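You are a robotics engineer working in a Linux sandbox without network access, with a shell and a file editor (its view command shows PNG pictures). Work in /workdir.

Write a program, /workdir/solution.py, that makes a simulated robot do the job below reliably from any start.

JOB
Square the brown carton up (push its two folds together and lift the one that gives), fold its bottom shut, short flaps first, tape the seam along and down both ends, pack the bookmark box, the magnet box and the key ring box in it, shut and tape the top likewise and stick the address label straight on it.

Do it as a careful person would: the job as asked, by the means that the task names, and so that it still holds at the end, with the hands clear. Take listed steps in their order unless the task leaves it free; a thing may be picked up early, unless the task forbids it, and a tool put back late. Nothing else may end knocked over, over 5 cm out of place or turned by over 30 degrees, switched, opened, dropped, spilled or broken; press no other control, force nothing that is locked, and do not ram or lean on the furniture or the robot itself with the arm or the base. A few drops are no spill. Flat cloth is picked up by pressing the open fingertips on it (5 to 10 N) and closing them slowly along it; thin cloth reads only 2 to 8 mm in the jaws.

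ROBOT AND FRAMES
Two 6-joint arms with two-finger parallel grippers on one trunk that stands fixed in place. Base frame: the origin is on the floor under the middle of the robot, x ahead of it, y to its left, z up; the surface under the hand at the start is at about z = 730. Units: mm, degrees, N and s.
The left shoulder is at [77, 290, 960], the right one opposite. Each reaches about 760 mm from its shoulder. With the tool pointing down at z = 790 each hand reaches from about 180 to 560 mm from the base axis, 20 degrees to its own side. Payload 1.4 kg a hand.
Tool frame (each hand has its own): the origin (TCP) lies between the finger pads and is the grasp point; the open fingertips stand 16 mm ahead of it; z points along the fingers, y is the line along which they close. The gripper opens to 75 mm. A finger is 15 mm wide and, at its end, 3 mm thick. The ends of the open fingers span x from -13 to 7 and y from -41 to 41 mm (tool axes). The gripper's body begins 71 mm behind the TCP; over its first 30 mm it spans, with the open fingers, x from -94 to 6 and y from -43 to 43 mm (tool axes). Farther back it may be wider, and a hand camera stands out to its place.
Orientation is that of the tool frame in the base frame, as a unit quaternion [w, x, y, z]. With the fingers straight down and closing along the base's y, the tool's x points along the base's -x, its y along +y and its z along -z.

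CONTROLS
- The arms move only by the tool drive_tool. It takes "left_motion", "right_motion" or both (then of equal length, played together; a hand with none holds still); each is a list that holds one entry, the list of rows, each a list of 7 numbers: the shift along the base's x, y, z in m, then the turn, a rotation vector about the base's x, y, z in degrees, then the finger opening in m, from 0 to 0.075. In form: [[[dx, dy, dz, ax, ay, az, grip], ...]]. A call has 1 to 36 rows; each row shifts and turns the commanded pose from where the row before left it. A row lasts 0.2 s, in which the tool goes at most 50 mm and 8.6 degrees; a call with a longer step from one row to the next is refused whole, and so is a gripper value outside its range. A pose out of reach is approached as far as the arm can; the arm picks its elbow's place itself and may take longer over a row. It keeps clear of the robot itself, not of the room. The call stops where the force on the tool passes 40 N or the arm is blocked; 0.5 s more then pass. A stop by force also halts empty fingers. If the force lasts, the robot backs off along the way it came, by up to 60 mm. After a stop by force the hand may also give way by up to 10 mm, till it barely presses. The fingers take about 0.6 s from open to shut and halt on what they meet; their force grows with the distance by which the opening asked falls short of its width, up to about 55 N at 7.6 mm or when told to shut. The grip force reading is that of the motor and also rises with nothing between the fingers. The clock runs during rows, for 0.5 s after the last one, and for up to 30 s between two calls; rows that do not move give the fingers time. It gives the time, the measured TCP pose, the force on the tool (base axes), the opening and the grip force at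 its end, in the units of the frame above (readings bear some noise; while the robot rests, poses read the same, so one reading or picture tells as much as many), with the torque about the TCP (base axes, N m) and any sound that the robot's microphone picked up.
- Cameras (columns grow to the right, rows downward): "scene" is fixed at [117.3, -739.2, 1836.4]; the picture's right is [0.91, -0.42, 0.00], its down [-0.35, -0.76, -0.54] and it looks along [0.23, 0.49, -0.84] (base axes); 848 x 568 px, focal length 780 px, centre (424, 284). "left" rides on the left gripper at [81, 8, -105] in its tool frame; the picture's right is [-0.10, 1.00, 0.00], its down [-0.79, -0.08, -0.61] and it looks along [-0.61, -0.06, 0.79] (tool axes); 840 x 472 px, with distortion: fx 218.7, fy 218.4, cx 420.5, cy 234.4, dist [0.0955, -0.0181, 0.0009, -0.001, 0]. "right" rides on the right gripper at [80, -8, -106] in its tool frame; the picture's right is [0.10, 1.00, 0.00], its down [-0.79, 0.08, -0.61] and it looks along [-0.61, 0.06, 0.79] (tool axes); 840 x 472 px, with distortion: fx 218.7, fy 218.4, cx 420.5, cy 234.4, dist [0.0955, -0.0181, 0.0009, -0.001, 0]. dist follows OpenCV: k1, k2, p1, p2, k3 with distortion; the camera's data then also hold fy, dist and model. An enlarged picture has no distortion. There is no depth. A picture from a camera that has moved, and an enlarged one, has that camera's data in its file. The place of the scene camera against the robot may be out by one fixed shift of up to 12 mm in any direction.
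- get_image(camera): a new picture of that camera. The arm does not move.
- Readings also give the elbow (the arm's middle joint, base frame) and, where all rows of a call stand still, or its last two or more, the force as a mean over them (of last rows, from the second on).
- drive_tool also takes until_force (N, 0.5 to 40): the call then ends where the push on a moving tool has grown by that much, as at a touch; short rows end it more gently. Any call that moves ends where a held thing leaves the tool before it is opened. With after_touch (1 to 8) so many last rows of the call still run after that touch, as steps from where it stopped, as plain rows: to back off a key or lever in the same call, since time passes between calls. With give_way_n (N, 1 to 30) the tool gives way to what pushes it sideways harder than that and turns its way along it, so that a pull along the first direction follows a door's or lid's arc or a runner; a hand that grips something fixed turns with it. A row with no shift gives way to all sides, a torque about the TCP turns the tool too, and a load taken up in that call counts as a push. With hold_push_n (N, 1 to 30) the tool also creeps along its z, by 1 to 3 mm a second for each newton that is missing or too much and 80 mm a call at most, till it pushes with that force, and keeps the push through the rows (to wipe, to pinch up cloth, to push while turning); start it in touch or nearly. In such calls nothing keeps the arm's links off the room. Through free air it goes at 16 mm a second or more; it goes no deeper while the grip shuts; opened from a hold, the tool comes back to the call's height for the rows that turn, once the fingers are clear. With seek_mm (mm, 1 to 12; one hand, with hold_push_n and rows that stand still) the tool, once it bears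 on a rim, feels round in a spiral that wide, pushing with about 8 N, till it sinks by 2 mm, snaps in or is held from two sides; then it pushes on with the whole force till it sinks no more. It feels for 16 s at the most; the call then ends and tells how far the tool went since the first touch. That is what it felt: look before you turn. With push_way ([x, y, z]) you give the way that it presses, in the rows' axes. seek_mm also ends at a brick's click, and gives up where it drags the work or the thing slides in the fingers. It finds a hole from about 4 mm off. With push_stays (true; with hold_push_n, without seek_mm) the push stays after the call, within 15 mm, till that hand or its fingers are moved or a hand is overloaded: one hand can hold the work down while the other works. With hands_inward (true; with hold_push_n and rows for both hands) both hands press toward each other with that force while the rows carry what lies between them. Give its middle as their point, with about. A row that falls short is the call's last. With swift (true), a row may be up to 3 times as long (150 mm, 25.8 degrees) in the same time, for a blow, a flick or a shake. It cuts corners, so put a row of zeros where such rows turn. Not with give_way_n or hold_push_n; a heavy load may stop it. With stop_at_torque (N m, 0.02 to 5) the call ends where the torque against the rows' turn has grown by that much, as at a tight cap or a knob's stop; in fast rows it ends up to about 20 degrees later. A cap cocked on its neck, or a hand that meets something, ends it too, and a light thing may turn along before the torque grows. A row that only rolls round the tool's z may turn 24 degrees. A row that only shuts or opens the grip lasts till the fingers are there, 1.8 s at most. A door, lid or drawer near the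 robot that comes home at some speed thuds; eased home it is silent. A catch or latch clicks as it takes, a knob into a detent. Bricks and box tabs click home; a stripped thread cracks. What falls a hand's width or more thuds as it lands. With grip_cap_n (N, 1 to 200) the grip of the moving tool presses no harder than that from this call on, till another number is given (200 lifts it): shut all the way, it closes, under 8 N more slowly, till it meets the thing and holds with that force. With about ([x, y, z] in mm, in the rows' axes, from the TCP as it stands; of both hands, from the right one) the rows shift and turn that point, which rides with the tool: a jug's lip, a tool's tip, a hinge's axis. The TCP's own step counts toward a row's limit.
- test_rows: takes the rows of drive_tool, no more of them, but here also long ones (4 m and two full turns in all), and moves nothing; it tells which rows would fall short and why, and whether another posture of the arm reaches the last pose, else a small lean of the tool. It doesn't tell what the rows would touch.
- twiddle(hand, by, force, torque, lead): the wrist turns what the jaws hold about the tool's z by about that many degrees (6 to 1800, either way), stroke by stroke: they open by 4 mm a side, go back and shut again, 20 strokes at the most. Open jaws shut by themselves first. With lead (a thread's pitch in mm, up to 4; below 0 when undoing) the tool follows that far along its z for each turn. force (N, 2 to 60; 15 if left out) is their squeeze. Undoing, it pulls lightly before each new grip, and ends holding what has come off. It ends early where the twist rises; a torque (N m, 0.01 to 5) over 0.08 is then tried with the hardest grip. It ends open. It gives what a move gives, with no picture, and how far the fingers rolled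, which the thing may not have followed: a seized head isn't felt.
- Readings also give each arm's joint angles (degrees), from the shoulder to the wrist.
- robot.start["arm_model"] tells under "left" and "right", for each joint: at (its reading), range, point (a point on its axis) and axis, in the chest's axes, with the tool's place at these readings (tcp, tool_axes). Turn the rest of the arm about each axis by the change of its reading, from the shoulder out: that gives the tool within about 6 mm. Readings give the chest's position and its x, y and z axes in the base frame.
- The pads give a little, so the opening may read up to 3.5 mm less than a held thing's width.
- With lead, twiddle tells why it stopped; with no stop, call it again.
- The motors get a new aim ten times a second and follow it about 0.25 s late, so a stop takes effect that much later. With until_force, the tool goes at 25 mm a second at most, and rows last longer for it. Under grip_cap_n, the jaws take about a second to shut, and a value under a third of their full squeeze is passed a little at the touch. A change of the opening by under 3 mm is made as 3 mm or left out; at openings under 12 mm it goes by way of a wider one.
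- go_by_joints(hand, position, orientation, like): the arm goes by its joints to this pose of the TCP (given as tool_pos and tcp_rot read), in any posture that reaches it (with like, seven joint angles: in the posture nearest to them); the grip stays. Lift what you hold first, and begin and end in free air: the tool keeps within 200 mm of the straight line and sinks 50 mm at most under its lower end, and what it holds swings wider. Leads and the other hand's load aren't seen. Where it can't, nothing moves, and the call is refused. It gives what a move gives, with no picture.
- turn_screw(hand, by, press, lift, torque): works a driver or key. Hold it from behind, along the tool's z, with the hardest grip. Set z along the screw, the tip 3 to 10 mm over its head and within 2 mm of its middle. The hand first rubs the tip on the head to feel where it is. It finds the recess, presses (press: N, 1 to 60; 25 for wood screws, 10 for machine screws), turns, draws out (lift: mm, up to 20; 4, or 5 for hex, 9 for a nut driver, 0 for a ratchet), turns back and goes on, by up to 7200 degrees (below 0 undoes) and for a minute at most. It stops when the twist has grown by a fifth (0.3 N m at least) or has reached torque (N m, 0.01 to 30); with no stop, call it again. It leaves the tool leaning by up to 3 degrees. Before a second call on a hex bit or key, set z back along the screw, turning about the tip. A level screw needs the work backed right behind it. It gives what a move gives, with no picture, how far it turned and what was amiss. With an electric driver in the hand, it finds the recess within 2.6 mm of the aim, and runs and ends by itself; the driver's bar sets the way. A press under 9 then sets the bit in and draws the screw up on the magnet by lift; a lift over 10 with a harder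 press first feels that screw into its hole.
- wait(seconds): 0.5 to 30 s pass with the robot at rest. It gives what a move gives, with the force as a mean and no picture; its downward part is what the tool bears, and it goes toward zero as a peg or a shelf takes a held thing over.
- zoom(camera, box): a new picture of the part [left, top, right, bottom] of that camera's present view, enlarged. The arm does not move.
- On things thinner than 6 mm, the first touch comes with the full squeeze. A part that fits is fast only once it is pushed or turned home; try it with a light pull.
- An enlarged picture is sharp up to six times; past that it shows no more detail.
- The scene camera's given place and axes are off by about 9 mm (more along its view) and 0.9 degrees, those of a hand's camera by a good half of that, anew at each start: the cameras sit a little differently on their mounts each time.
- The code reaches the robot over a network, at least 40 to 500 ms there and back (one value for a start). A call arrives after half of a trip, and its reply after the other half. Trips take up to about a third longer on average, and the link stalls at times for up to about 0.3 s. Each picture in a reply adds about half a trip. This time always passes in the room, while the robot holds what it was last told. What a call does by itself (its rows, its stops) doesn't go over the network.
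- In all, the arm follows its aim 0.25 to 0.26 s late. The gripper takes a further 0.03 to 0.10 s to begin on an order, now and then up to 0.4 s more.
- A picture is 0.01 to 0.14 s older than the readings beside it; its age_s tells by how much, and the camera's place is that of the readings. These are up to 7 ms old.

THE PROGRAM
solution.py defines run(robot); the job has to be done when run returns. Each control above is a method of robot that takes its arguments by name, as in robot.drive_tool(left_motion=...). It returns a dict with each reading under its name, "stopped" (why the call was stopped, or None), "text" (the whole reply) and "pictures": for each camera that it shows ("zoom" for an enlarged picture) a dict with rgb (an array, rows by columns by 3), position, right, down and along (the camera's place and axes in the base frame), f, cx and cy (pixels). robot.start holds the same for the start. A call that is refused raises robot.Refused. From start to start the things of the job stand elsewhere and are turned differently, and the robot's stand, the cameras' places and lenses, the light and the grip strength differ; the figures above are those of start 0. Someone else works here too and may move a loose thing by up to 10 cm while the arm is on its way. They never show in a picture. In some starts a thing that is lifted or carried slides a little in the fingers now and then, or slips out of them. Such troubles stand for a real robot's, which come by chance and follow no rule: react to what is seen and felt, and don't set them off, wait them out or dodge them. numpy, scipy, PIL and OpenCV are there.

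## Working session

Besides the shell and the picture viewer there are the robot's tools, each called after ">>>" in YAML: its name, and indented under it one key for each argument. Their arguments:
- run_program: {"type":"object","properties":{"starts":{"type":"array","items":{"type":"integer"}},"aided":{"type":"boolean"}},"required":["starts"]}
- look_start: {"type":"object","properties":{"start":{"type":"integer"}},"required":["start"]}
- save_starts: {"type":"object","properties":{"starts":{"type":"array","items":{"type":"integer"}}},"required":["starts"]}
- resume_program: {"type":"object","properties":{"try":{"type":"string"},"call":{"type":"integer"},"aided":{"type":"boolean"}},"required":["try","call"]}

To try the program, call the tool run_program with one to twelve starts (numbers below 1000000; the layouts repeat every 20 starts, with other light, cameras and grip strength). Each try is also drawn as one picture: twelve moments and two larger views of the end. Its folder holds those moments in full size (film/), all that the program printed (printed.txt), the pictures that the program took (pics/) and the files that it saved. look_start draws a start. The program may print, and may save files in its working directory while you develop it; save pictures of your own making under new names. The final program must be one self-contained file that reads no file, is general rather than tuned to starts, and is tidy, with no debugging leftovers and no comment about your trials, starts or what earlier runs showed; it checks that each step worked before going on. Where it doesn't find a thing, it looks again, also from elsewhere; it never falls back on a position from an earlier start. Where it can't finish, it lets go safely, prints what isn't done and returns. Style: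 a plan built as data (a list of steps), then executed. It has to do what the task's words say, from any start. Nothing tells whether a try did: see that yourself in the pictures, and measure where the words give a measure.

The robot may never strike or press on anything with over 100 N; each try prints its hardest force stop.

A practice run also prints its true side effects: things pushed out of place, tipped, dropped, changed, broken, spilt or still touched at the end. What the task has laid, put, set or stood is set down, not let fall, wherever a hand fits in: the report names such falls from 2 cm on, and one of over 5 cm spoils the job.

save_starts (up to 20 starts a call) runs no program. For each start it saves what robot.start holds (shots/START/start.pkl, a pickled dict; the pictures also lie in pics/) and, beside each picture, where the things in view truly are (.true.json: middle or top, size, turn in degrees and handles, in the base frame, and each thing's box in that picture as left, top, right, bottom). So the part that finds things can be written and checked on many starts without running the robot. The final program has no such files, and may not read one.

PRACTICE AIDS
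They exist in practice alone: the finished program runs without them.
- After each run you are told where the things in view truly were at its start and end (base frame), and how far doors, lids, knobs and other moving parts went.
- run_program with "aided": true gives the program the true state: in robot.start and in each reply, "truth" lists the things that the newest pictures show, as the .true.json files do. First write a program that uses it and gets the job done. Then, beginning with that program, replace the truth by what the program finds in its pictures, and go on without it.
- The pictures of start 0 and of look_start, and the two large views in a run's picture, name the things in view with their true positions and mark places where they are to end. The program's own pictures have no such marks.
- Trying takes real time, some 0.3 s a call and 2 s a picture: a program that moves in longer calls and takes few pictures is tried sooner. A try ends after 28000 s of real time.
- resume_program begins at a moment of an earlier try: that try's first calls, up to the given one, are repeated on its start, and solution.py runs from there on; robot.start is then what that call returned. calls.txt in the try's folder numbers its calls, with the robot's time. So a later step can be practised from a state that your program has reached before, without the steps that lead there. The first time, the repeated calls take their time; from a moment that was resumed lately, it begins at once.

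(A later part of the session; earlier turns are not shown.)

```bash
cd /workdir/fin; grep -n "def likely_shapes" -A 62 e_find.py; grep -n "^class Carton" -B1 -A 95 d_things.py; cat ../dev/hook.py; cat ../dev/q5.py
```

```text
268:def likely_shapes(carton):
269-    """What may have become of the carton when it was left to itself."""
270-    if not carton.upright:
271-        return [carton] if carton.under > 45 else [carton.sheared(shear) for shear in (FLAT_SHEAR, 14, 30, 46, 62, 80)]
272-    loose = carton.sprung()
273-    shapes = [carton] + [loose] * (loose.flaps != carton.flaps)
274-    if carton.under < 45 and carton.flap("far") < 25:
275-        shapes += [replace(loose, shear=shear).placed(carton.centre, carton.yaw + (carton.shear - shear) / 2)
276-                   for shear in (52, 64, 76, 88, 102) if abs(shear - carton.shear) > 6]
277-    return shapes
278-
279-
280-def find_carton(guesses, views, others):
281-    """Looks widely round the guesses, whatever the carton's shear and flaps may have become."""
282-    fits = [locate(shape, views, others, {"x": 112, "y": 112, "yaw": 30}, ["shear"])
283-            for guess in guesses for shape in likely_shapes(guess)]
284-    carton = max(fits, key=worth).thing
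285-    if carton.upright and not carton.taped:
286-        for side in ("near", "far", *HANDS):
287-            if side in carton.creased and (side not in HANDS or carton.flap("far") < 25):
288-                carton = locate(carton.folded(**{side: 42}), views, others, {side: 48}).thing
289-        fits.append(locate(carton, views, others, {**NEARBY, "shear": 12}, SIDES))
290-    return max(fits, key=worth)
291-
292-
293-def find_flat_carton(views, others):
294-    carton = Carton(vec(400, -240, 0), ry(-90), FLAT_SHEAR).resting()
295-    return locate(carton, views, others, {"x": 170, "y": 190, "yaw": 50})
244-@dataclass(frozen=True)
245:class Carton(Thing):
246-    """The carton. Its z points to the end that is worked on, its y to the left along the seam.
247-
248-    shear is the angle between its walls (90 when square). flaps holds how far the four flaps at
249-    that end are folded in, under the same for all those at the other end, and taped whether
250-    the seam at that end is. Flaps that are not among the creased ones stand nearly straight.
251-    """
252-    shear: float = 90.0
253-    flaps: tuple = (0.0, 0.0, 0.0, 0.0)
254-    under: float = 0.0
255-    taped: bool = False
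256-    creased: frozenset = frozenset()
257-    spacing = 16
258-
259-    @property
260-    def upright(self):
261-        return bool(self.rotation[2, 2] > 0.5)
262-
263-    def flap(self, side):
264-        return self.flaps[SIDES.index(side)]
265-
266-    def folded(self, **angles):
267-        return replace(self, flaps=tuple(angles.get(side, angle) for side, angle in zip(SIDES, self.flaps)))
268-
269-    def creasing(self, *sides):
270-        return replace(self, creased=self.creased.union(sides))
271-
272-    def sprung(self):
273-        """The same carton with nothing holding its flaps down."""
274-        far, near = (angle * (0.57 if angle > 60 else 1) for angle in (self.flap("far"), self.flap("near")))
275-        shorts = {side: min(self.flap(side), 68 if far < 25 else 89) for side in HANDS}
276-        return replace(self.folded(far=far, near=near, **shorts), taped=False)
277-
278-    def varied(self, name, amount):
279-        if name in SIDES:
280-            fixed = self.taped or (name == "near" and not self.upright)
281-            most = 2 if name not in self.creased else 100 if name in HANDS else 91
282-            return self if fixed else self.folded(**{name: float(np.clip(self.flap(name) + amount, -6, most))})
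283-        if name == "shear":
284-            return replace(self, shear=self.shear + amount) if self.upright else self.sheared(self.shear + amount)
285-        return super().varied(name, amount).resting() if name == "pitch" else super().varied(name, amount)
286-
287-    def resting(self):
288-        """The same carton, set down on the table."""
289-        lowest = (np.reshape(self.edges(), (-1, 3)) @ self.rotation[2]).min()
290-        return replace(self, centre=at_height(self.centre, TABLE_Z - lowest + 1.7 * (self.under > 45 or not self.upright)))
291-
292-    def left_fold(self):
293-        """Of the lying carton: the middle of the fold on its left that lies on the table."""
294-        return at_height(self.at(0, 110 + 80 * cos_sin(self.shear)[0], 0), TABLE_Z)
295-
296-    def sheared(self, shear):
297-        """The lying carton at another shear, with its lower wall where it is."""
298-        other = replace(self, shear=shear).resting()
299-        return replace(other, centre=other.centre + self.left_fold() - other.left_fold())
300-
301-    def turned_about(self):
302-        """The same carton, seen with its left and right exchanged."""
303-        return replace(self, rotation=self.rotation @ rz(180), flaps=self.flaps[2:] + self.flaps[:2])
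304-
305-    def wall(self, side):
306-        """A wall's middle, its outward normal, the way along it, its half length and half height."""
307-        c, s = cos_sin(self.shear)
308-        sign = 1 if side in ("far", "left") else -1
309-        if side in ("far", "near"):
310-            return sign * vec(80 * s + 1.7, -80 * c, 0), sign * vec(1, 0, 0), sign * vec(0, 1, 0), 110 + 1.7 * s, 51
311-        along = vec(-80 * s - 1.7, 80 * c, 0)
312-        return sign * vec(0, 110 + 1.7 * s, 0), sign * vec(c, s, 0), sign * unit(along), norm(along), 47
313-
314-    def flap_frame(self, side, angle=None, end=1):
315-        """The middle of a flap's hinge, and axes: out of the flap, along the hinge, up the flap."""
316-        middle, out, along, _, height = self.wall(side)
317-        c, s = cos_sin((self.flap(side) if end > 0 else self.under) if angle is None else angle)
318-        up = c * end * UP - s * out
319-        return middle + end * height * UP, np.column_stack([np.cross(along, up), along, up])
320-
321-    def on_flap(self, side, angle, reach, along=0.0, lift=0.0):
322-        """A point of a flap folded by that angle: from its hinge, to its left, and off its outer face."""
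323-        hinge, frame = self.flap_frame(side, angle)
324-        return self.at(*(hinge + frame @ (lift, along, reach)))
325-
326-    def parts(self):
327-        parts = []
328-        for side in SIDES:
329-            middle, _, along, half, height = self.wall(side)
330-            parts.append(block(middle, np.column_stack([np.cross(along, UP), along, UP]), (1.7, half, height)))
331-            for end in (1, -1):
332-                hinge, frame = self.flap_frame(side, end=end)
333-                parts.append(block(hinge + frame[:, 2] * FLAP / 2, frame, (1.7, half - 3.5, FLAP / 2)))
334-        return parts
335-
336-    def edges(self):
337-        edges = []
338-        for side in SIDES:
339-            middle, _, along, half, _ = self.wall(side)
340-            edges.append((middle + half * along - 47 * UP, middle + half * along + 47 * UP))


# ======================= DEV HOOKS =======================
import pickle, time, base64, zlib, traceback, copy, builtins, sys, types
np.set_printoptions(precision=1, suppress=True, linewidth=200)
_log = open('log.txt', 'w')
def log(*a): builtins.print(*a, file=_log, flush=True)
class Spy:
    def __init__(s, rb):
        s.rb, s.start, s.Refused, s.n, s.truth, s.r, s.pics = rb, rb.start, rb.Refused, 0, {}, rb.start, 0
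        s.note(rb.start)
    def note(s, r):
        for t in r.get('truth', []): s.truth[t['name'].replace('brown carton ', '')] = t
    def __getattr__(s, name):
        def call(**k):
            r = getattr(s.rb, name)(**k); s.n += 1; s.note(r)
            if name in ('get_image', 'zoom'): s.pics += 1; return r
            s.r = r
            extra = [(l if 'out of reach' in l else l.split(';')[0][:110]) for l in r['text'].split('\n') if l and not l.startswith(('stops so far', 'left_', 'right_', 'time_s', 'chest', 'left joints', 'right joints'))]
            f = sys._getframe(1); names = []
            while f:
                if f.f_code.co_name not in ('send', '<lambda>', 'run', '<module>', 'follow') and 'solution' in f.f_code.co_filename: names.append(f'{f.f_code.co_name}:{f.f_lineno}' if f.f_code.co_name not in ('move', 'travel', 'grip', 'settle', 'feel_down') else f.f_code.co_name[0])
                f = f.f_back
            hs = [h for h in HANDS if h + '_motion' in k]
            def true(h):
                q = vec(*r[h + '_joint angles'])[[0, 1, 3, 4, 5, 6]]; p, R = RIG[0][h].pose(q + RIG[0][h].model.error(q))
                if h == RIGHT and names[1:] and names[1].split(':')[0] in ('roll', 'climb'): c = RIG[0].things[CARTON]; return (p + R @ RIG[0][h].cargo.at(*GUN_ROLLER) - c.at(0, 0, 52.7)) @ c.rotation
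                return p + R @ TIP
            def lag(h):
                if norm(r[h + '_contact_force']) < 7: return ''
                return ' d' + str(np.round(RIG[0][h].sent[0] + 1000 * np.sum(k[h + '_motion'][0], 0)[:3] - r[h + '_tool_pos']).astype(int).tolist())
            log(f'#{s.n}', '/'.join([n for n in names if len(n) > 1][:1] + [n for n in names if len(n) == 1][-1:]), *[f'{h[0].upper()}{true(h).round().astype(int).tolist()} F{np.round(r[h + "_contact_force"]).astype(int).tolist()} g{r[h + "_finger_gap"]:.0f}{lag(h)}'.replace(', ', ',') for h in hs], s.state(), *(['>>'] + extra if extra else []))
            return r
        return call
    def state(s):
        T = s.truth; f = lambda n: (f'{T[n]["now"]:.0f}' if n in T else '?')
        o = (f'c{np.round(s.carton()[0]).astype(int).tolist()}'.replace(', ', ',') + ' w' + f('left wall') if 'left wall' in T else '') + ''.join(' ' + e[0] + ':' + ','.join(f(f'{a} {e} flap') for a in ('left', 'right', 'front', 'back')) for e in ('bottom', 'top') if 'left wall' in T)
        o = o.replace('-0,', '0,').replace('-0 ', '0 ')
        if o == getattr(s, 'last', None): return ''
        s.last = o; return o
    def carton(s):
        T = s.truth
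        if 'right wall' in T: return ((vec(*T['left wall']['centre']) + T['right wall']['centre']) / 2,)
        return (vec(*T['left wall']['centre']),)
RIG = []; SPY = []; _views = open('views.pkl', 'wb')
_rig_init, _view_init = Rig.__init__, View.__init__
def _ri(self, robot): _rig_init(self, robot); RIG[:] = [self]
def _vi(self, rig, hand):
    _view_init(self, rig, hand); self.number = SPY[0].pics
    pickle.dump(dict({k: v for k, v in self.__dict__.items() if k not in ('rgb', 'free_range')}, truth=dict(SPY[0].truth), call=SPY[0].n), _views); _views.flush()
Rig.__init__, View.__init__ = _ri, _vi
class Pk(pickle.Pickler):
    def persistent_id(s, o):
        if isinstance(o, Spy): return 'robot'
        if isinstance(o, View): return 'view'
        if o is _Job: return 'class _Job'
        if isinstance(o, type) and globals().get(o.__name__) is o and o.__module__ not in ('builtins', 'numpy'): return 'class ' + o.__name__
class Un(pickle.Unpickler):
    def persistent_load(s, i): return SPY[0] if i == 'robot' else None if i == 'view' else globals()[i[6:]]
def dump(o, name):
    with open(name, 'wb') as f: Pk(f).dump(o)
def undump(b):
    import io
    return Un(io.BytesIO(b)).load()
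def upgrade(job):
    for k, v in dict(hold=None, labelled=False, fold_force=17, holding=False, sealed=False, loads={}, lost={}, last_seen=None, crease_rise=-2.0).items(): job.__dict__.setdefault(k, v)
    job.lost = dict(job.lost)
    return job
_sight = Job.sight_load
def _sl(self, hand, cameras, *more):
    arm = self.rig[hand]; a = arm.cargo; name = self.loads[hand].name
    if not globals().get('DRY'): dump(self, f'load{SPY[0].pics + len(cameras):03d}.pkl')
    try: _sight(self, hand, cameras, *more)
    finally:
        b = arm.cargo; p = GUN_ROLLER if name == GUN else vec(0, 0, 0); T = SPY[0].truth if SPY[0] else {}
        log(f'  load {name.split()[0]} p{SPY[0] and SPY[0].pics} shift{(b.at(*p) - a.at(*p)).round(1).tolist()} turn{turn_of(a.rotation.T @ b.rotation).round(1).tolist()}', truth_error(name, b.carried(arm.here()), T))
Job.sight_load = _sl
def spy(robot): SPY[:] = [Spy(robot)]; return SPY[0]
_accept = Job.accept
def truth_error(name, thing, T):
    try:
        if name == CARTON:
            W = np.array([T[n + ' wall']['centre'] for n in ('left', 'right', 'back') if n + ' wall' in T], float)
            M = np.array([thing.at(*thing.wall(s)[0]) for s in SIDES]); E = M[cdist(W, M).argmin(1)] - W
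            return f'err{E.mean(0).round().astype(int).tolist()}~{np.abs(E - E.mean(0)).max():.0f} sh{thing.shear:.0f} fl{np.round(thing.flaps).astype(int).tolist()}'
        t = T[{GUN: 'teal tape gun', FEEDER: 'address label', LABEL: 'address label'}.get(name, name)]
        return f'err{(thing.centre - t["centre"]).round().astype(int).tolist()} {wrap(thing.yaw - t["yaw"], 0, 90):.1f}'
    except Exception as e: return '?'
def _acc(self, name, fit, *a):
    ok = _accept(self, name, fit, *a); t = fit.thing
    log(f'  see {name.split()[0]} p{SPY[0].pics} m{fit.match:.2f}/{fit.seen} {t.centre.round().astype(int).tolist()} y{t.yaw:.0f} {truth_error(name, t, SPY[0].truth)}'.replace(', ', ','), '' if ok else 'REJECTED')
    if not globals().get('DRY'): dump(dict(name=name, fit=fit, things=self.things, pics=SPY[0].pics, models={h: self.rig[h].model for h in HANDS}), f'fit{SPY[0].pics:03d}.pkl') if SPY[0].pics > 25 or RESUME else None
    return ok
Job.accept = _acc
RESUME = globals().get('RESUME'); STOP = globals().get('STOP', 999); TRIES = globals().get('DEV_TRIES', TRIES)
def print(*a): log('PRINT', *a)
_attempt, _run, _Job = attempt, run, Job
def attempt(job, step):
    if job.rig.heard: log('HEARD', *job.rig.heard); job.rig.heard.clear()
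    k = [id(s) for s in PLAN].index(id(step)); first = RESUME[0] if RESUME else 0
    if k < first or k > STOP: return True
    t = time.process_time(); log(f'== {k} {step.words}')
    try: ok = _attempt(job, step)
    except Exception: log(traceback.format_exc()[-900:]); raise
    log(f'== {k} {"done" if ok else "FAILED"} call {SPY[0].n + (RESUME[2] if RESUME else 0)} cpu {time.process_time() - t:.0f}')
    if ok: dump(job, f'state{k + 1:02d}_{SPY[0].n + (RESUME[2] if RESUME else 0)}.pkl')
    return ok
def run(robot):
    global Job
    robot = spy(robot)
    if RESUME:
        job = undump(zlib.decompress(base64.b64decode(RESUME[1]))); RIG[:] = [job.rig]; Job = lambda robot: job; upgrade(job)
        if globals().get('PATCH'): PATCH(job)
    _run(robot)
from off import *
print=builtins.print
import time
r='112_start409'; d=obj(r,'fit072'); c=d['things'][CARTON]
others=ROBOT_BODY+[b for k,o in d['things'].items() if k not in (CARTON,'table','unknown') for b in o.blocks()]
for pics in ([72],[72,73],[72,73,74],[80,81],[71]):
    V=shots(r,pics)
    for span in (112,250):
        t=time.process_time(); f=locate(c,V,others,{'x':span,'y':span,'yaw':30},['shear']); print(pics,span,f.thing.centre.round(),round(f.thing.yaw),round(f.match,2),f.seen,f'{time.process_time()-t:.1f}s')
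r='112_start504'; d=obj(r,'fit086'); c=d['fit'].thing
others=ROBOT_BODY+[b for k,o in d['things'].items() if k not in (CARTON,'table','unknown') for b in o.blocks()]
up=replace(c,rotation=rz(c.yaw)).resting(); print(c.centre,c.yaw,up.centre, c.on_flap('far',0,48,0))
for pics in ([87],[96]):
    V=shots(r,pics)
    for g in (c,up):
      for span in (112,250):
        t=time.process_time(); f=locate(g,V,others,{'x':span,'y':span,'yaw':30},['shear']); print(pics,g.upright,span,f.thing.centre.round(),round(f.thing.yaw),round(f.match,2),f.seen,f'{time.process_time()-t:.1f}s')
```

```bash
cd /workdir/dev; cat > p26.py <<'EOF'
from ed import sub
sub('f', '''        self.last_seen = None  # the carton, as opposed to where it is taken to be
''', '''        self.might_be = []  # how else the carton may lie or stand, while it is being turned over
''')
sub('f', '''            return find_carton([last] + [self.last_seen] * (self.last_seen.upright != last.upright), views, others)
''', '''            return find_carton([last, *self.might_be], views, others)
''')
sub('f', '''            self.last_seen = fit.thing if name == CARTON else self.last_seen
''', '')
sub('f', '''            centre = fit.thing.centre if fit.seen else centre
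''', '''            if fit.seen and (name != CARTON or fit.match > 0.55):
                centre = fit.thing.centre
''')
sub('e', '''    fits = [locate(shape, views, others, {"x": 112, "y": 112, "yaw": 30}, ["shear"])
            for guess in guesses for shape in likely_shapes(guess)]
    carton = max(fits, key=worth).thing
''', '''    def within(reach, turn):
        return [locate(shape, views, others, {"x": reach, "y": reach, "yaw": turn}, ["shear"])
                for guess in guesses for shape in likely_shapes(guess)]

    fits = within(112, 30)
    if len(views) > 1 and max(fits, key=worth).match < 0.8:
        fits += [fit for fit in within(250, 48) if fit.match > 0.75]
    carton = max(fits, key=worth).thing
''')
sub('h', '''    rig.grip([hand], 0.0, 7)
    rig.move(*({hand: aim} for aim in aims[1:4]), speed=9)
''', '''    rig.grip([hand], 0.0, 7)
    job.might_be = [job.carton, replace(job.carton, rotation=rz(job.carton.yaw)).resting(), places[-1].resting()]
    rig.move(*({hand: aim} for aim in aims[1:4]), speed=9)
''')
sub('h', '''def stand_up(job):
''', '''def check_standing(job):
    job.find(CARTON, RIGHT, SIDES, {"x": 21, "y": 21, "yaw": 12, **({"shear": 12} if job.carton.under < 45 else {})})
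    if not job.carton.upright:
        raise Trouble("the carton has fallen back")
    job.might_be = []


def stand_up(job):
''')
sub('h', '''    job.find(CARTON, RIGHT, SIDES, {"x": 21, "y": 21, "yaw": 12, "shear": 12})
''', '''    check_standing(job)
''')
EOF
python3 p26.py; cd ../fin; grep -n "def locate" -A 45 e_find.py; grep -n "def worth" -A 5 e_find.py; grep -n "def ease" -A 28 b_rig.py; grep -n "def carton_ease" -A 12 h_open.py; grep -n "def box_aim" -A 10 g_clear.py; grep -n "def yaw" -B1 -A 8 d_things.py
```

```text
123:def locate(thing, views, others, spans, free=()):
124-    """The best fit of a thing within the spans; the values named in free are only refined."""
125-    names = list(dict.fromkeys([*spans, *free]))
126-    fits = [refine(rough, views, others, names) for rough in rough_fits(thing, views, others, spans)]
127-    return max(fits, key=worth)
128-
129-
130-def colours_from_above(views, sheet):
131-    """Each view's colours on a level sheet, and where it looks down on that steeply enough."""
132-    points = sheet_points(sheet)
133-    for view in views:
134-        colours, valid = view.sample(view.colours(), points)
135-        valid &= unit(view.centre - points)[..., 2] > 0.5
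136-        valid &= ~hidden(view.centre, points.reshape(-1, 3), ROBOT_BODY).reshape(valid.shape)
137-        yield view, colours, valid
138-
139-
140-def table_tints(views):
141-    """For each camera: how it renders the colour of the table."""
142-    sheet, tints = from_above(TABLE_Z, 10, 520, 310, 150, -650), {}
143-    for hand in HANDS:
144-        colours = np.vstack([c[valid] for view, c, valid in colours_from_above(views, sheet) if view.hand == hand])
145-        tints[hand] = np.median(colours[colours[:, 0] > np.median(colours[:, 0])], 0)
146-    return tints
147-
148-
149-def coloured(hue):
150-    """A test for one colour, given as its difference from the table's."""
151-    def likeness(colours):
152-        return np.clip(2 - 2.5 * np.linalg.norm(colours[..., 1:] - hue, axis=-1) / norm(hue), 0, 1)
153-    return likeness
154-
155-
156-def white_on_dark(colours):
157-    return np.clip(colours[..., 0] + 0.6, -0.7, 0.7) * coloured(vec(-0.14, -0.26))(colours)
158-
159-
160-def colour_peaks(views, tints, z, likeness, shapes, yaws, near=None, step=3):
161-    """Where shapes (outline and weight, the later ones on top) cover a colour, seen from above: the best place first."""
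162-    sheet = from_above(z, step, left=560)
163-    total = count = 0
164-    for view, colours, valid in colours_from_above(views, sheet):
165-        total, count = total + likeness(colours - tints[view.hand]) * valid, count + valid
166-    image, points = (total / np.maximum(count, 1)).astype("f4"), sheet_points(sheet)
167-    allowed = True if near is None else np.linalg.norm(points[..., :2] - near[:2], axis=-1) < 170
168-    radius = int(max(np.linalg.norm(np.array(outline)[:, 0, :2], axis=1).max() for outline, _ in shapes) / step) + 2
119:def worth(fit):
120-    return (fit.match - 0.3) * fit.seen if fit.seen else -math.inf
121-
122-
123-def locate(thing, views, others, spans, free=()):
124-    """The best fit of a thing within the spans; the values named in free are only refined."""
313:    def ease(self, moments, without=(), floor=-math.inf):
314-        """The least margin over some moments, in mm to anything; a degree to a joint's limit counts as 3.
315-
316-        A moment is a dict of aims by hand. Under "at" it may have a thing that the fingertips work on:
317-        to that and to the table, the fingers may come the nearer the nearer their tips are. Under
318-        "cargo" it may have what the hands hold, by hand.
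319-        """
320-        least, solved = math.inf, []
321-        for moment in moments:
322-            joints = {}
323-            for hand in moment.keys() & HANDS:
324-                joints[hand], margin = self[hand].solve(moment[hand])
325-                least = min(least, 3 * margin if margin > 0 else margin - 200)
326-                if least <= floor or joints[hand] is None:
327-                    return least
328-            solved.append((moment, joints))
329-        solids, table = self.solids("table", *without), self.things["table"].blocks()
330-        for moment, joints in solved:
331-            worked, bulks = stacked(table + (moment["at"].blocks() if "at" in moment else [])), []
332-            for hand, q in joints.items():
333-                aim, cargo = moment[hand], moment.get("cargo", {}).get(hand)
334-                own = balls(hand, self[hand].model.links(q), aim.grip, cargo)
335-                depth = np.linalg.norm(((own[:, :3] - aim.tcp) @ aim.rotation - TIP)[:, ::2], axis=1)
336-                depth[TOOL_BALLS:len(own) - ARM_BALLS] = 0
337-                close = (gaps(own[:, :3], worked).min(0) - own[:, 3]) * np.maximum(1, 90 / np.maximum(depth, 1))
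338-                give = self[hand].give(q, aim) if any(aim.push) else 0.0
339-                least = min(least, close[depth > 26].min(), self[hand].room(q, aim.grip, own, solids, give))
340-                bulks.append(balls(hand, self[hand].model.links(q + give), aim.grip, cargo) if any(aim.push) else own)
341-            for a, b in itertools.permutations(bulks, 2):
12:def carton_ease(job, moments, places, floor):
13-    """The margin of some work on the carton, which meanwhile takes up these places."""
14-    least = job.rig.ease(moments, [CARTON], floor)
15-    for place in places:
16-        if least > floor:
17-            least = min(least, job.space(place, CARTON, overhang=25))
18-    return least
19-
20-
21-def between(a, b, count):
22-    """Places on the way from one place of a thing to another, which is the last."""
23-    return [b.placed(a.centre + (b.centre - a.centre) * share, a.yaw + wrap(b.yaw - a.yaw) * share)
24-            for share in np.arange(1, count + 1) / count]
16:def box_aim(box, grasp):
17-    """The open hand round a box."""
18-    height = GRASP_HEIGHT - box.size[2] / 2 - 0.1 * abs(grasp.tilt) + LEAN_LIFT * abs(grasp.lean) + grasp.rise
19-    rotation = box.rotation @ rx(grasp.lean) @ leaning(grasp.flip, grasp.tilt)
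20-    return Aim(box.at(grasp.offset, 0, height), rotation, min(75.0, box.size[1] + 18 + 0.5 * abs(grasp.lean)))
21-
22-
23-def grasp_ease(job, hand, name, box, grasp, floor):
24-    aim = box_aim(box, grasp)
25-    least = job.rig.ease([{hand: aim}, {hand: aim.up(60)}], [name], floor)
26-    if box.floor < TABLE_Z + 15:
29-    @property
30:    def yaw(self):
31-        return wrap(heading(self.rotation[:, 1]) - 90)
32-
33-    def at(self, x, y, z):
34-        return self.centre + self.rotation @ (x, y, z)
35-
36-    def placed(self, spot, yaw):
37-        return replace(self, centre=at_height(spot, self.centre[2]), rotation=rz(yaw - self.yaw) @ self.rotation)
38-
--
199-    @property
200:    def yaw(self):
201-        return heading(self.rotation[:, 0])
202-
203-    @cached_property
204-    def bulk(self):
205-        return np.column_stack([GUN_BALLS[:, :3] @ self.rotation.T + self.centre, GUN_BALLS[:, 3]])
206-
207-    def parts(self):
208-        roll = [block(GUN_HUB, rz(turn), (52, 22, 29)) for turn in (0, 45, 90, 135)]
```

```bash
cd /workdir/dev; cat > p27.py <<'EOF'
from ed import sub
sub('d', '''    def turned_about(self):
''', '''    def stood(self, ahead=0):
        """The lying carton, stood on its far end."""
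        return replace(self, centre=self.at(0, 0, -ahead), rotation=rz(self.yaw)).resting()

    def turned_about(self):
''')
sub('h', "replace(job.carton, rotation=rz(job.carton.yaw)).resting(), places", "job.carton.stood(), places")
sub('h', '''def check_standing(job):
    job.find(CARTON, RIGHT, SIDES, {"x": 21, "y": 21, "yaw": 12, **({"shear": 12} if job.carton.under < 45 else {})})
''', '''def check_standing(job, **spans):
    job.find(CARTON, RIGHT, SIDES, {"x": 21, "y": 21, "yaw": 12, **spans})
''')
sub('h', "    check_standing(job)\n", "    check_standing(job, shear=12)\n")
sub('k', '''    if not job.carton.upright:
        return
    rig = job.rig
''', '''    if job.carton.under > 45:
        return
    if job.might_be:  # it has fallen back
        set_sideways(job)
    rig = job.rig
''')
sub('k', '''    rig.move({RIGHT: stop()}, speed=8)
''', '''    rig.move({RIGHT: stop()}, speed=8)
    job.might_be = [carton, lying(carton), lying(carton).stood(135)]
''')
sub('k', '''    job.find(CARTON, LEFT, SIDES, {"x": 21, "y": 21, "yaw": 12})
''', '''    job.find(CARTON, LEFT, SIDES, {"x": 21, "y": 21, "yaw": 12})
    if job.carton.under < 45:
        raise Trouble("the carton has not tipped")
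''')
sub('k', '''        job.carton = job.carton.turned_about()
    job.park(LEFT)
    job.find(CARTON, RIGHT, SIDES, {"x": 21, "y": 21, "yaw": 12})
''', '''    job.park(LEFT)
    check_standing(job)
    if abs(job.carton.yaw) > 90:
        job.carton = job.carton.turned_about()
''')
EOF
python3 p27.py; sed -i 's/last_seen=None/might_be=[]/' hook.py; grep -n "last_seen" *.py ../fin/*.py; cat off.py | head -40; ls ../runs/112_start504 | grep state; cat D; cat N; wc -l dry.py mock*.py 2>/dev/null
```

```text
p26.py:2:sub('f', '''        self.last_seen = None  # the carton, as opposed to where it is taken to be
p26.py:5:sub('f', '''            return find_carton([last] + [self.last_seen] * (self.last_seen.upright != last.upright), views, others)
p26.py:8:sub('f', '''            self.last_seen = fit.thing if name == CARTON else self.last_seen
"""offline access to the final modules and to recorded runs"""
import sys,os,glob,types,json,pickle
os.makedirs('/tmp/off',exist_ok=True); os.chdir('/tmp/off')
_src=''.join(open(f).read() for f in sorted(glob.glob('/workdir/fin/[a-z]_*.py')))+open('/workdir/dev/hook.py').read()
mod=types.ModuleType('solution'); sys.modules['solution']=mod; exec(compile(_src,'/tmp/off/solution.py','exec'),mod.__dict__); open('/tmp/off/solution.py','w').write(_src)
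globals().update({k:v for k,v in mod.__dict__.items() if not k.startswith('__')})
mod.Fixed=namedtuple('Fixed','solids'); mod.SPY[:]=[None]; mod._log=sys.stdout
def rundir(r): return sorted(glob.glob(f'/workdir/runs/{r}' if '_' in r else f'/workdir/runs/{r}*'))[0] if r else sorted(glob.glob('/workdir/runs/*'),key=os.path.getmtime)[-1]
def obj(r,name): return undump(open(glob.glob(f'{rundir(r)}/{name}*')[0],'rb').read())
def metas(r):
    f=open(rundir(r)+'/views.pkl','rb'); o=[]
    while True:
        try: o.append(pickle.load(f))
        except EOFError: return o
def views_of(r,rig=None,pick=None):
    fs=[f for f in sorted(glob.glob(rundir(r)+'/pics/*.png'),key=lambda f:int(os.path.basename(f).split('_')[0])) if not os.path.basename(f).startswith('000')]
    M=metas(r); o=[]; fs=fs[len(fs)-M[-1]['number']:] if len(fs)>M[-1]['number'] and False else fs
    for k,m in enumerate(M):
        if pick is not None and k not in pick and k-len(M) not in pick: continue
        v=View.__new__(View); v.__dict__.update(m); v.file=fs[m['number']-1]; assert v.hand in v.file,(v.file,v.hand); v.rgb=cv2.imread(v.file)[...,::-1].copy()
        if rig: v.place(rig)
        o.append(v)
    return o
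def save(im,n='a'): cv2.imwrite(f'/workdir/w/{n}.png',np.ascontiguousarray(im[...,::-1]))
def tile(ims,cols):
    ims=list(ims)+[np.zeros_like(ims[0])]*(-len(ims)%cols); return np.vstack([np.hstack(ims[i:i+cols]) for i in range(0,len(ims),cols)])
def true_things(s):
    T={}
    for f in glob.glob(f'/workdir/shots/{s%20}/pics/*.true.json'):
        for t in json.load(open(f))['things']: T[t['name']]=t
    return T

def shots(run,pics):
    """the views with these picture numbers, placed"""
    job=undump(open(sorted(glob.glob(rundir(run)+'/state*'))[0],'rb').read())
    return views_of(run,job.rig,[k for k,m in enumerate(metas(run)) if m['number'] in pics])
def drawn(v,things,col=(255,0,0),im=None):
    im=v.rgb.copy() if im is None else im
    for t in things:
        for a,b in t.edges():
state01_69.pkl
state02_131.pkl
state03_153.pkl
state04_197.pkl
state05_213.pkl
state06_256.pkl
state07_272.pkl
state08_319.pkl
state09_385.pkl
state10_395.pkl
state11_429.pkl
state12_452.pkl
state13_621.pkl
state14_668.pkl
state15_717.pkl
state16_760.pkl
state17_773.pkl
state18_789.pkl
state19_837.pkl
state20_905.pkl
state21_915.pkl
state22_961.pkl
state23_976.pkl
state24_978.pkl
state25_998.pkl
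state26_999.pkl
#!/bin/bash
# D FIRST LAST : dry run on all layouts, two at a time
cd /workdir/dev
timeout 570 python3 dry3.py $1 $2 0 2 4 6 8 10 12 14 16 18 > /tmp/dA.txt 2>&1 &
timeout 570 python3 dry3.py $1 $2 1 3 5 7 9 11 13 15 17 19 > /tmp/dB.txt 2>&1
wait; cat /tmp/dA.txt /tmp/dB.txt | sort -n
#!/bin/bash
# N FIRST LAST : noisy dry runs
cd /workdir/dev
timeout ${TO:-570} python3 dry4.py $(seq $1 2 $2) > /tmp/nA.txt 2>&1 &
timeout ${TO:-570} python3 dry4.py $(seq $(($1+1)) 2 $2) > /tmp/nB.txt 2>&1
wait; cat /tmp/nA.txt /tmp/nB.txt | grep -v clean | sort -n; echo clean: $(cat /tmp/nA.txt /tmp/nB.txt | grep -c clean)
0 total
```

```bash
cd /workdir/dev; cat > q6.py <<'EOF'
from off import *
print=builtins.print
import time
def berthing_ease(job,name,carton):
    box=job.things[name]
    return job.rig.ease([{RIGHT: box_aim(berthed(carton,name,box.size,up),packing_grasp(name,box))} for up in (3,100,200)],[CARTON,*BOXES])
for r in sorted(glob.glob('/workdir/runs/11[02]_start*')):
    r=os.path.basename(r)
    try: job=obj(r,'state13')
    except Exception as e: continue
    c=job.carton
    print(r,c.centre.round(),round(c.yaw),[round(berthing_ease(job,n,c)) for n in BOXES])
job=obj('112_start501','state13'); c=job.carton
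for y in range(-50,-400,-50):
    print(y,[min(round(berthing_ease(job,n,c.placed(vec(x,y,0),15))) for n in BOXES) for x in range(250,560,50)])
for yaw in range(-60,91,15): print(yaw,[round(berthing_ease(job,n,c.placed(vec(380,-200,0),yaw))) for n in BOXES])
r='112_start409'; d=obj(r,'fit072'); c=d['things'][CARTON]
others=ROBOT_BODY+[b for k,o in d['things'].items() if k not in (CARTON,'table','unknown') for b in o.blocks()]
for pics in ([72],[72,73],[80,81]):
    t=time.process_time(); f=find_carton([c],shots(r,pics),others); print(pics,f.thing.centre.round(),round(f.thing.yaw),round(f.match,2),f.seen,f'{time.process_time()-t:.1f}s')
r='112_start504'; d=obj(r,'fit086'); c=d['fit'].thing
others=ROBOT_BODY+[b for k,o in d['things'].items() if k not in (CARTON,'table','unknown') for b in o.blocks()]
for pics in ([86],[87],[96]):
    t=time.process_time(); f=find_carton([c,c,c.stood(),packing_stands(c)[0]],shots(r,pics),others); print(pics,f.thing.upright,f.thing.centre.round(),round(f.thing.yaw),round(f.match,2),f.seen,f'{time.process_time()-t:.1f}s')
EOF
python3 q6.py
```

```text
110_start402 [ 396. -200.  783.] 15 [58, 82, 78]
110_start405 [ 379. -198.  783.] 16 [51, 75, 78]
110_start409 [ 399. -200.  783.] 15 [46, 82, 78]
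110_start413 [ 396. -200.  783.] 15 [51, 82, 78]
110_start415 [ 400. -201.  783.] 15 [56, 82, 78]
110_start416 [ 397. -198.  783.] 15 [44, 82, 78]
110_start417 [ 397. -196.  783.] 15 [46, 80, 78]
110_start418 [ 398. -196.  783.] 15 [58, 82, 78]
112_start402 [ 395. -195.  783.] 15 [60, 82, 78]
112_start415 [ 399. -195.  783.] 16 [57, 82, 78]
112_start501 [ 358. -198.  783.] 5 [58, 46, 68]
112_start503 [ 399. -200.  783.] 16 [39, 80, 78]
112_start504 [ 295. -238.  783.] 13 [29, 79, 74]
112_start505 [ 379. -197.  783.] 15 [52, 77, 78]
112_start506 [ 397. -201.  783.] 3 [52, 46, 78]
-50 [-212, -205, 4, 16, -16, -209, -219]
-100 [-204, 9, 26, 28, -16, -208, -213]
-150 [-17, 33, 51, 28, -16, -201, -213]
-200 [-17, 33, 51, 28, -15, -50, -215]
-250 [-17, 33, 44, 28, -15, -50, -217]
-300 [-17, 33, 36, 28, -15, -200, -218]
-350 [-17, 11, 18, 22, -15, -203, -220]
-60 [72, -258, 53]
-45 [80, -242, 45]
-30 [77, -224, 42]
-15 [69, -206, 44]
0 [59, 33, 47]
15 [47, 45, 54]
30 [34, 44, 59]
45 [6, 47, 8]
60 [-215, 55, -215]
75 [-232, 67, -233]
90 [-248, 67, -250]
[72] [429. -27. 861.] 25 0.49 2304 1.4s
[72, 73] [461. -15. 861.] 12 0.42 3360 6.5s
[80, 81] [ 437. -286.  861.] 51 0.78 1376 5.7s
[86] False [ 358. -263.  815.] -110 0.96 1776 1.7s
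[87] True [ 295. -198.  783.] -136 0.98 1904 2.0s
[96] True [ 295. -198.  783.] -135 0.94 2320 2.0s
```

```bash
cd /workdir/dev; cat > p28.py <<'EOF'
from ed import sub
sub('e', "fits += [fit for fit in within(250, 48) if fit.match > 0.75]", "fits += [fit._replace(match=fit.match - 0.1) for fit in within(250, 48)]")
sub('l', '''def lower_into_carton(job, name):
''', '''def berthing_ease(job, name, carton, floor):
    box = job.things[name]
    moments = [{RIGHT: box_aim(berthed(carton, name, box.size, up), packing_grasp(name, box))} for up in (3, 100, 200)]
    return job.rig.ease(moments, [CARTON, name], floor)


def set_for_packing(job, name):
    """Takes the carton back to where a box can be put in, if it has strayed."""
    def score(stand, floor):
        least = berthing_ease(job, name, stand, floor)
        return min(least, carton_ease(job, [over_shorts(stand), short_pinch(stand)], [stand], floor))

    if berthing_ease(job, name, job.carton, 0) <= 0:
        carry(job, choose((stand.turned_about() for stand in packing_stands(job.carton)), score, "pack the carton"))


def lower_into_carton(job, name):
''')
sub('l', '''    if not lies_in(job.carton, job.things[name]):
        if handing_ease''', '''    if not lies_in(job.carton, job.things[name]):
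        set_for_packing(job, name)
        if handing_ease''')
EOF
python3 p28.py; cat dry3.py | head -120; echo ------; cat dry4.py
```

```text
"""dry3.py FIRST LAST LAYOUTS... : plans steps on a mock from the surveyed state"""
import sys; sys.path.insert(0,'/workdir/dev')
from off import *
import time,traceback,io
mod.DRY=True; mod.print=print=builtins.print
AUDIT=os.environ.get('A')
class Mock:
    class Refused(Exception): pass
    def __init__(s,job): s.job=job; s.rows=0; s.calls=0; s.n=0; s.pics=0; s.truth={}; s.worst={}; s.step=0
    def drive_tool(s,**k):
        rig=s.job.rig; r={**rig[LEFT].reading,**rig[RIGHT].reading,'stopped':None,'text':''}; s.calls+=1
        for h in HANDS:
            if h+'_motion' not in k: continue
            rows=k[h+'_motion'][0]; p,R=rig[h].sent; s.rows+=len(rows); assert 0<len(rows)<=36
            if k.get('until_force') in (4,5,6): rows=rows[:max(1,len(rows)//2)]; r['stopped']="as much as was asked; on the row's line"
            for w in rows:
                assert norm(w[:3])<.0501 and norm(w[3:6])<8.61 and 0<=w[6]<=.075,w
                p=p+np.array(w[:3])*1000; R=spin(w[3:6])@R; r[h+'_finger_gap']=w[6]*1000
                if AUDIT: s.audit(h,p,R,w[6]*1000)
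            if r[h+'_finger_gap']==0:
                f=sys._getframe(); r[h+'_finger_gap']=rig[h].gap() if rig[h].cargo is not None else 3
                while f:
                    if f.f_code.co_name=='pick_box': r[h+'_finger_gap']=f.f_locals['box'].size[1]-2
                    if f.f_code.co_name=='pick_gun': r[h+'_finger_gap']=22
                    f=f.f_back
            q,m=inverse(h,p,R); x,y,z,w=Rotation.from_matrix(R).as_quat()
            r.update({h+'_tool_pos':p,h+'_tcp_rot':[w,x,y,z],h+'_joint angles':np.insert(q,2,0)})
        return r
    def audit(s,h,p,R,g):
        arm=s.job.rig[h]; q,m=inverse(h,p,R); m=min(m,(q-LIMITS[:,0]).min(),(LIMITS[:,1]-q).min()); f=sys._getframe(); names=[]
        while f: names.append(f.f_code.co_name); f=f.f_back
        where=next(n for n in names if n not in('audit','drive_tool','send','move','grip','settle','follow','travel','brace','feel_down','<genexpr>','park','view_from','find','approach'))
        def note(k,v):
            if v<s.worst.get((s.step,h[0],k),(99,))[0]: s.worst[s.step,h[0],k]=(v,where)
        if m<0: note('lim',m)
        own=arm.bulk(q+arm.model.error(q),g if g or arm.cargo is None else arm.gap())
        rd=balls(h,chain(h,q),g)[:-5]
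        v=(gaps(rd[:,:3],OWN_BODY)-rd[:,3]).min()
        if v<2: note('body',v)
        for name,t in s.job.things.items():
            if name in('table',CARTON) or (name==GUN and {'pick_gun','set_down'}&set(names)) or (name==FEEDER and {'reach_label','peel_label'}&set(names)) or (name in BOXES and ({'pick_box','set_down','lower_into_carton'}&set(names) or s.step>15)): continue
            b=t.blocks()
            if not b: continue
            v=(gaps(own[:-5,:3],stacked(b))-own[:-5,3]).min()
            if v<4: note(name.split()[-1 if name not in BOXES else 0],v)
    def wait(s,**k): return {**s.job.rig[LEFT].reading,**s.job.rig[RIGHT].reading,'stopped':None,'text':''}
mod.lacks_colour=lambda *a: False
class NoView:
    def __init__(s,rig,hand): rig.robot.pics+=1
mod.View=NoView; mod.locate=lambda t,*a,**k: Fit(t,1,1000); mod.refine=mod.locate; Job.accept=mod._accept; Job.sight_load=mod._sight; Rig.settle=lambda *a:None
def _roll(job,stops,steady=None):
    job.rig.heard.append("rip")
    for stop in stops: job.rig.move({RIGHT: roller_aim(job.rig[RIGHT].cargo, job.carton, stop)}, speed=8, turn=4)
mod.bare=lambda *a:0; mod.roll=_roll; mod.climb=lambda job:_roll(job,[Stop(-125,15,2,RIGHT_END,3.5)])
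_cmd=Arm.command; Arm.command=lambda a,aim:_cmd(a,aim.pushing(NO_PUSH)); _tq=Arm.loaded_joints; Arm.loaded_joints=lambda a:a.read_joints()-a.model.flex*a.torques(a.read_joints(),a.aim.pushing(NO_PUSH))
_route=Rig.route
def route(rig,hand,goal,solids,*a):
    q=rig[hand].solve(goal)[0]
    if AUDIT and q is not None:
        own=rig[hand].bulk(q,goal.grip); v=(gaps(own[:-5,:3],solids)-own[:-5,3]).min(); k=(rig.robot.step,hand[0],'goal')
        if v<rig.robot.worst.get(k,(6,))[0]: rig.robot.worst[k]=(v,sys._getframe(3).f_code.co_name)
    return _route(rig,hand,goal,solids,*a)
Rig.route=route
mod.catch_folds=lambda job,stop,fold: vec(0,0,0)
_choose=mod.choose; CH=[]
def choose(options,score,what,enough=25,least=2):
    t=time.process_time(); o,m=best(options,score,enough)
    if not what.startswith('look') or m<least: CH.append(f'{"".join(w[0] for w in what.split())}:{m:.0f}'+(f'@{o.centre[0]:.0f},{o.centre[1]:.0f},{o.yaw:.0f}' if isinstance(o,Thing) else f'={o}' if isinstance(o,(int,float)) else '')+(f'({time.process_time()-t:.0f}s)' if time.process_time()-t>4 else ''))
    if m<least: raise Trouble('no room to '+what)
    return o
mod.choose=choose
def surveyed(n):
    f=sorted(g for g in glob.glob('/workdir/runs/*/state01_*.pkl') if int(g.split('start')[1].split('/')[0])%20==n and int(g.split('/')[3][:3])>=72)
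    if f: return undump(open(f[-1],'rb').read())
    job=obj('072_start6','state01'); T=true_things(n); th=job.things
    if os.path.exists(f'/tmp/off/things{n}.pkl'):
        L=undump(open(f'/tmp/off/things{n}.pkl','rb').read())
        for t in L:
            name={Feeder:FEEDER,Carton:CARTON,Gun:GUN,Table:'table',Leaflet:'leaflet'}.get(type(t)) or next(k for k in BOXES if BOXES[k][0]==tuple(t.size))
            th[name]=t
        return job
if __name__=='__main__':
  first,last=int(sys.argv[1]),int(sys.argv[2])
  for n in map(int,sys.argv[3:] or range(20)):
    job=surveyed(n) if first==1 else undump(open(f'/tmp/off/dry{n}_{first}.pkl','rb').read()) if os.path.exists(f'/tmp/off/dry{n}_{first}.pkl') else None
    if job is None: continue
    m=job.rig.robot=Mock(upgrade(job)); CH.clear(); t=time.process_time(); res='ok'
    for k in range(first,last+1):
        if os.path.exists(f'/tmp/off/dry{n}_{k+1}.pkl'): os.remove(f'/tmp/off/dry{n}_{k+1}.pkl')
    for k in range(first,last+1):
        m.step=k
        try: PLAN[k].action(job,*PLAN[k].arguments)
        except Exception as e:
            res=f'FAIL {k} {e!r:.90} '+' '.join(f'{f.name}:{f.lineno}' for f in traceback.extract_tb(e.__traceback__)[1:][-4:]); job.rig.robot=None; dump(job,f'/tmp/off/fail{n}.pkl'); break
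        job.rig.robot=None; dump(job,f'/tmp/off/dry{n}_{k+1}.pkl'); job.rig.robot=m
    print(n,res,f'{m.calls}c {m.pics}p {time.process_time()-t:.0f}s',*(CH if os.environ.get('V') or res!='ok' else []),*(f'[{k[0]}{k[1]} {k[2]} {v[0]:.0f} {v[1]}]' for k,v in m.worst.items()),flush=True)
------
"""dry4.py SEEDS... : whole job on a mock with scatter, moved things and slips; layout = seed % 20"""
from dry3 import *
import dry3
mod._log=open(os.devnull,'w'); OUT=[]; mod.print=lambda *a: OUT.append(f'{M.step}:'+a[0].split(': ',1)[-1][:70])
TRUE={}; SEEN={}
def kind(t): return {Carton:(4,2.2),Box:(3.5,2),Gun:(5,2)}.get(type(t),(0,0))
def accept(job,name,fit,doubt=0):
    t=fit.thing
    if name in TRUE: t=TRUE.pop(name)
    else:
        s=SEEN.get(name,t); a,b=kind(t)
        if displacement(s,t)<0.5 or norm(s.centre-t.centre)<0.01 and name in BOXES: a,b=a/4,b/5
        t=t.placed(t.centre+R.normal(size=3)*a,t.yaw+R.normal()*b)
    SEEN[name]=t; return mod._accept(job,name,Fit(t,1,1000))
Job.accept=accept; Job.search=lambda job,name,views: Fit(job.things[name],1,1000)
def lands(job,name,t,reach,turn,least):
    tb=job.things['table']
    for k in range(300):
        d=rz(R.uniform(0,360))[:,0]*R.uniform(*reach)*(1+k/100*(turn>0)); p=t.placed(t.centre+d,t.yaw+R.normal()*turn)
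        if isinstance(t,Box):
            p=p.laid(tb,p.centre,p.yaw)
            if len({tb.level(o) for o in p.outline})>1 or (not turn and p.floor!=t.floor): continue
        if gaps(p.outline,job.rig.solids('table',name)).min()>least and (tb.overhang(p.outline)<20 or getattr(p,'floor',0)>745): return p
_app=Job.approach
def approach(job,name,goals,*a,**k):
    if M.moves and (name in BOXES or name==GUN or name==CARTON and M.step==3 and job.carton.shear<10) and R.random()<0.15:
        p=lands(job,name,job.things[name],(40,100),0,15)
        if p: M.moves-=1; TRUE[name]=p; OUT.append(f'{M.step}:MOVE {name[:4]}{p.centre[:2].round().astype(int).tolist()}')
    _app(job,name,goals,*a,**k)
Job.approach=approach
class Slippy(Mock):
    def drive_tool(s,**k):
        for h,l in s.job.loads.items():
            if s.slips and l.name in BOXES and h+'_motion' in k and len(k[h+'_motion'][0])>5 and sys._getframe(2).f_code.co_name=='follow' and R.random()<0.2:
                rows=k[h+'_motion'][0]; r=super().drive_tool(**{h+'_motion':[rows[:R.integers(1,len(rows))]]})
                b=s.job.rig[h].cargo.carried(Aim(*s.job.rig[h].pose(np.delete(r[h+'_joint angles'],2)),0)); p=lands(s.job,l.name,l.origin.placed(b.centre,b.yaw),(0,50),25,0.5)
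                if p is None: break
                s.slips-=1; TRUE[l.name]=p; OUT.append(f'{s.step}:SLIP {l.name[:4]}{p.centre[:2].round().astype(int).tolist()}{p.yaw:.0f}'); r[h+'_finger_gap']=0; r['stopped']='left the tool'; return r
        return super().drive_tool(**k)
if __name__=='__main__':
  for seed in map(int,sys.argv[1:]):
    R=np.random.default_rng(seed); job=upgrade(surveyed(seed%20)); M=job.rig.robot=Slippy(job); M.moves=int(R.random()<.7); M.slips=int(R.random()<float(os.environ.get('SL',.5))); OUT.clear(); TRUE.clear(); SEEN.clear(); t0=time.process_time(); res='ok'
    job.rig.random=np.random.default_rng(seed); sh=R.normal(size=3)*3
    for n,t in job.things.items(): job.things[n]=t.placed(t.centre+sh+R.normal(size=3)*1.5,t.yaw+R.normal()*.4*(n!='table'))
    SEEN.update(job.things)
    for k in range(1,25):
        M.step=k; job.rig.robot=None; dump(job,f'/tmp/off/pre{seed}.pkl'); job.rig.robot=M
        try: ok=mod._attempt(job,PLAN[k])
        except Exception as e: ok=False; OUT.append(f'CRASH {e!r:.90} '+' '.join(f'{f.name}:{f.lineno}' for f in traceback.extract_tb(e.__traceback__)[-4:]))
        if not ok: res=f'FAIL {k}'; job.rig.robot=None; dump(job,f'/tmp/off/fail{seed}.pkl'); break
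    else: os.remove(f'/tmp/off/pre{seed}.pkl')
    O=[o for o in dict.fromkeys(OUT) if not o.endswith(('has moved.','left the tool.'))]; W=[f'[{k[0]}{k[1]} {k[2]} {v[0]:.0f} {v[1]}]' for k,v in M.worst.items() if v[0]<-1]
    if res!='ok' or W or any('MOVE' not in o and 'SLIP' not in o for o in O): print(seed,f'L{seed%20}',res,f'{time.process_time()-t0:.0f}s',' | '.join(O),*W,flush=True)
    else: print(seed,'clean',flush=True)
```

```bash
cd /workdir/dev; cat > q7.py <<'EOF'
from dry3 import *
mod._log=open(os.devnull,'w')
for r in ('112_start501','112_start504','112_start503','112_start506','110_start409','110_start418','110_start405'):
  o=[]
  for x,y,yaw in ((295,-198,45),(340,-250,75),(300,-150,70),(450,-250,15),(380,-300,-20)):
    job=upgrade(obj(r,'state13')); m=job.rig.robot=Mock(job); job.carton=job.carton.placed(vec(x,y,0),yaw)
    if job.space(job.carton,CARTON)<0: o.append('-'); continue
    try: set_for_packing(job,'bookmark box'); set_for_packing(job,'magnet box'); o.append(f'{m.calls}c')
    except Trouble as e: o.append(str(e)[:50])
  print(r,o)
EOF
python3 q7.py; A=1 ./D 1 25
```

```text
112_start501 ['-', '37c', '28c', '-', '-']
112_start504 ['-', '37c', "the left hand can't reach [ 515. -176.  803.]", '-', '0c']
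112_start503 ['0c', '28c', '28c', '0c', '0c']
112_start506 ['0c', '37c', '28c', '-', '0c']
110_start409 ['0c', '28c', '28c', '0c', '0c']
110_start418 ['-', '28c', '28c', '-', '0c']
110_start405 ['-', '28c', '28c', '-', '0c']
0 ok 471c 102p 13s
1 ok 476c 106p 37s
2 ok 481c 106p 16s
3 ok 482c 104p 31s
4 ok 474c 100p 16s
5 ok 470c 102p 33s
6 ok 485c 104p 27s
7 ok 461c 98p 15s
8 ok 470c 102p 15s
9 ok 490c 108p 31s
10 ok 461c 98p 15s
11 ok 471c 102p 17s
12 ok 470c 102p 16s
13 ok 474c 100p 13s
14 ok 483c 104p 14s
15 ok 456c 100p 28s
16 ok 483c 104p 14s [1l feeder 1 lift_off]
17 ok 493c 108p 15s
18 ok 501c 112p 33s
19 ok 448c 96p 15s
```

```bash
cd /workdir/dev; ./bld; python3 -c "import ast;ast.parse(open('/workdir/solution.py').read())"; cat S
```

```text
#!/bin/bash
# S RUN : one-line summaries of all tries of a run number (and later ones)
for d in $(ls -d /workdir/runs/* | awk -F/ -v n=$1 '{split($4,a,"_"); if (a[1]+0>=n+0) print}'); do
echo "$(basename $d): last step $(grep -E '^== [0-9]+ (done|FAILED)' $d/log.txt | tail -1 | cut -d' ' -f2,3) cpu $(grep -E '^== .* cpu' $d/log.txt | awk '{s+=$NF} END {print s}') rej $(grep -c REJECTED $d/log.txt)"; grep -E "^PRINT (Trying|About|Back)|Error" $d/log.txt | cut -c7-170 | sed 's/^/    /'; done
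```

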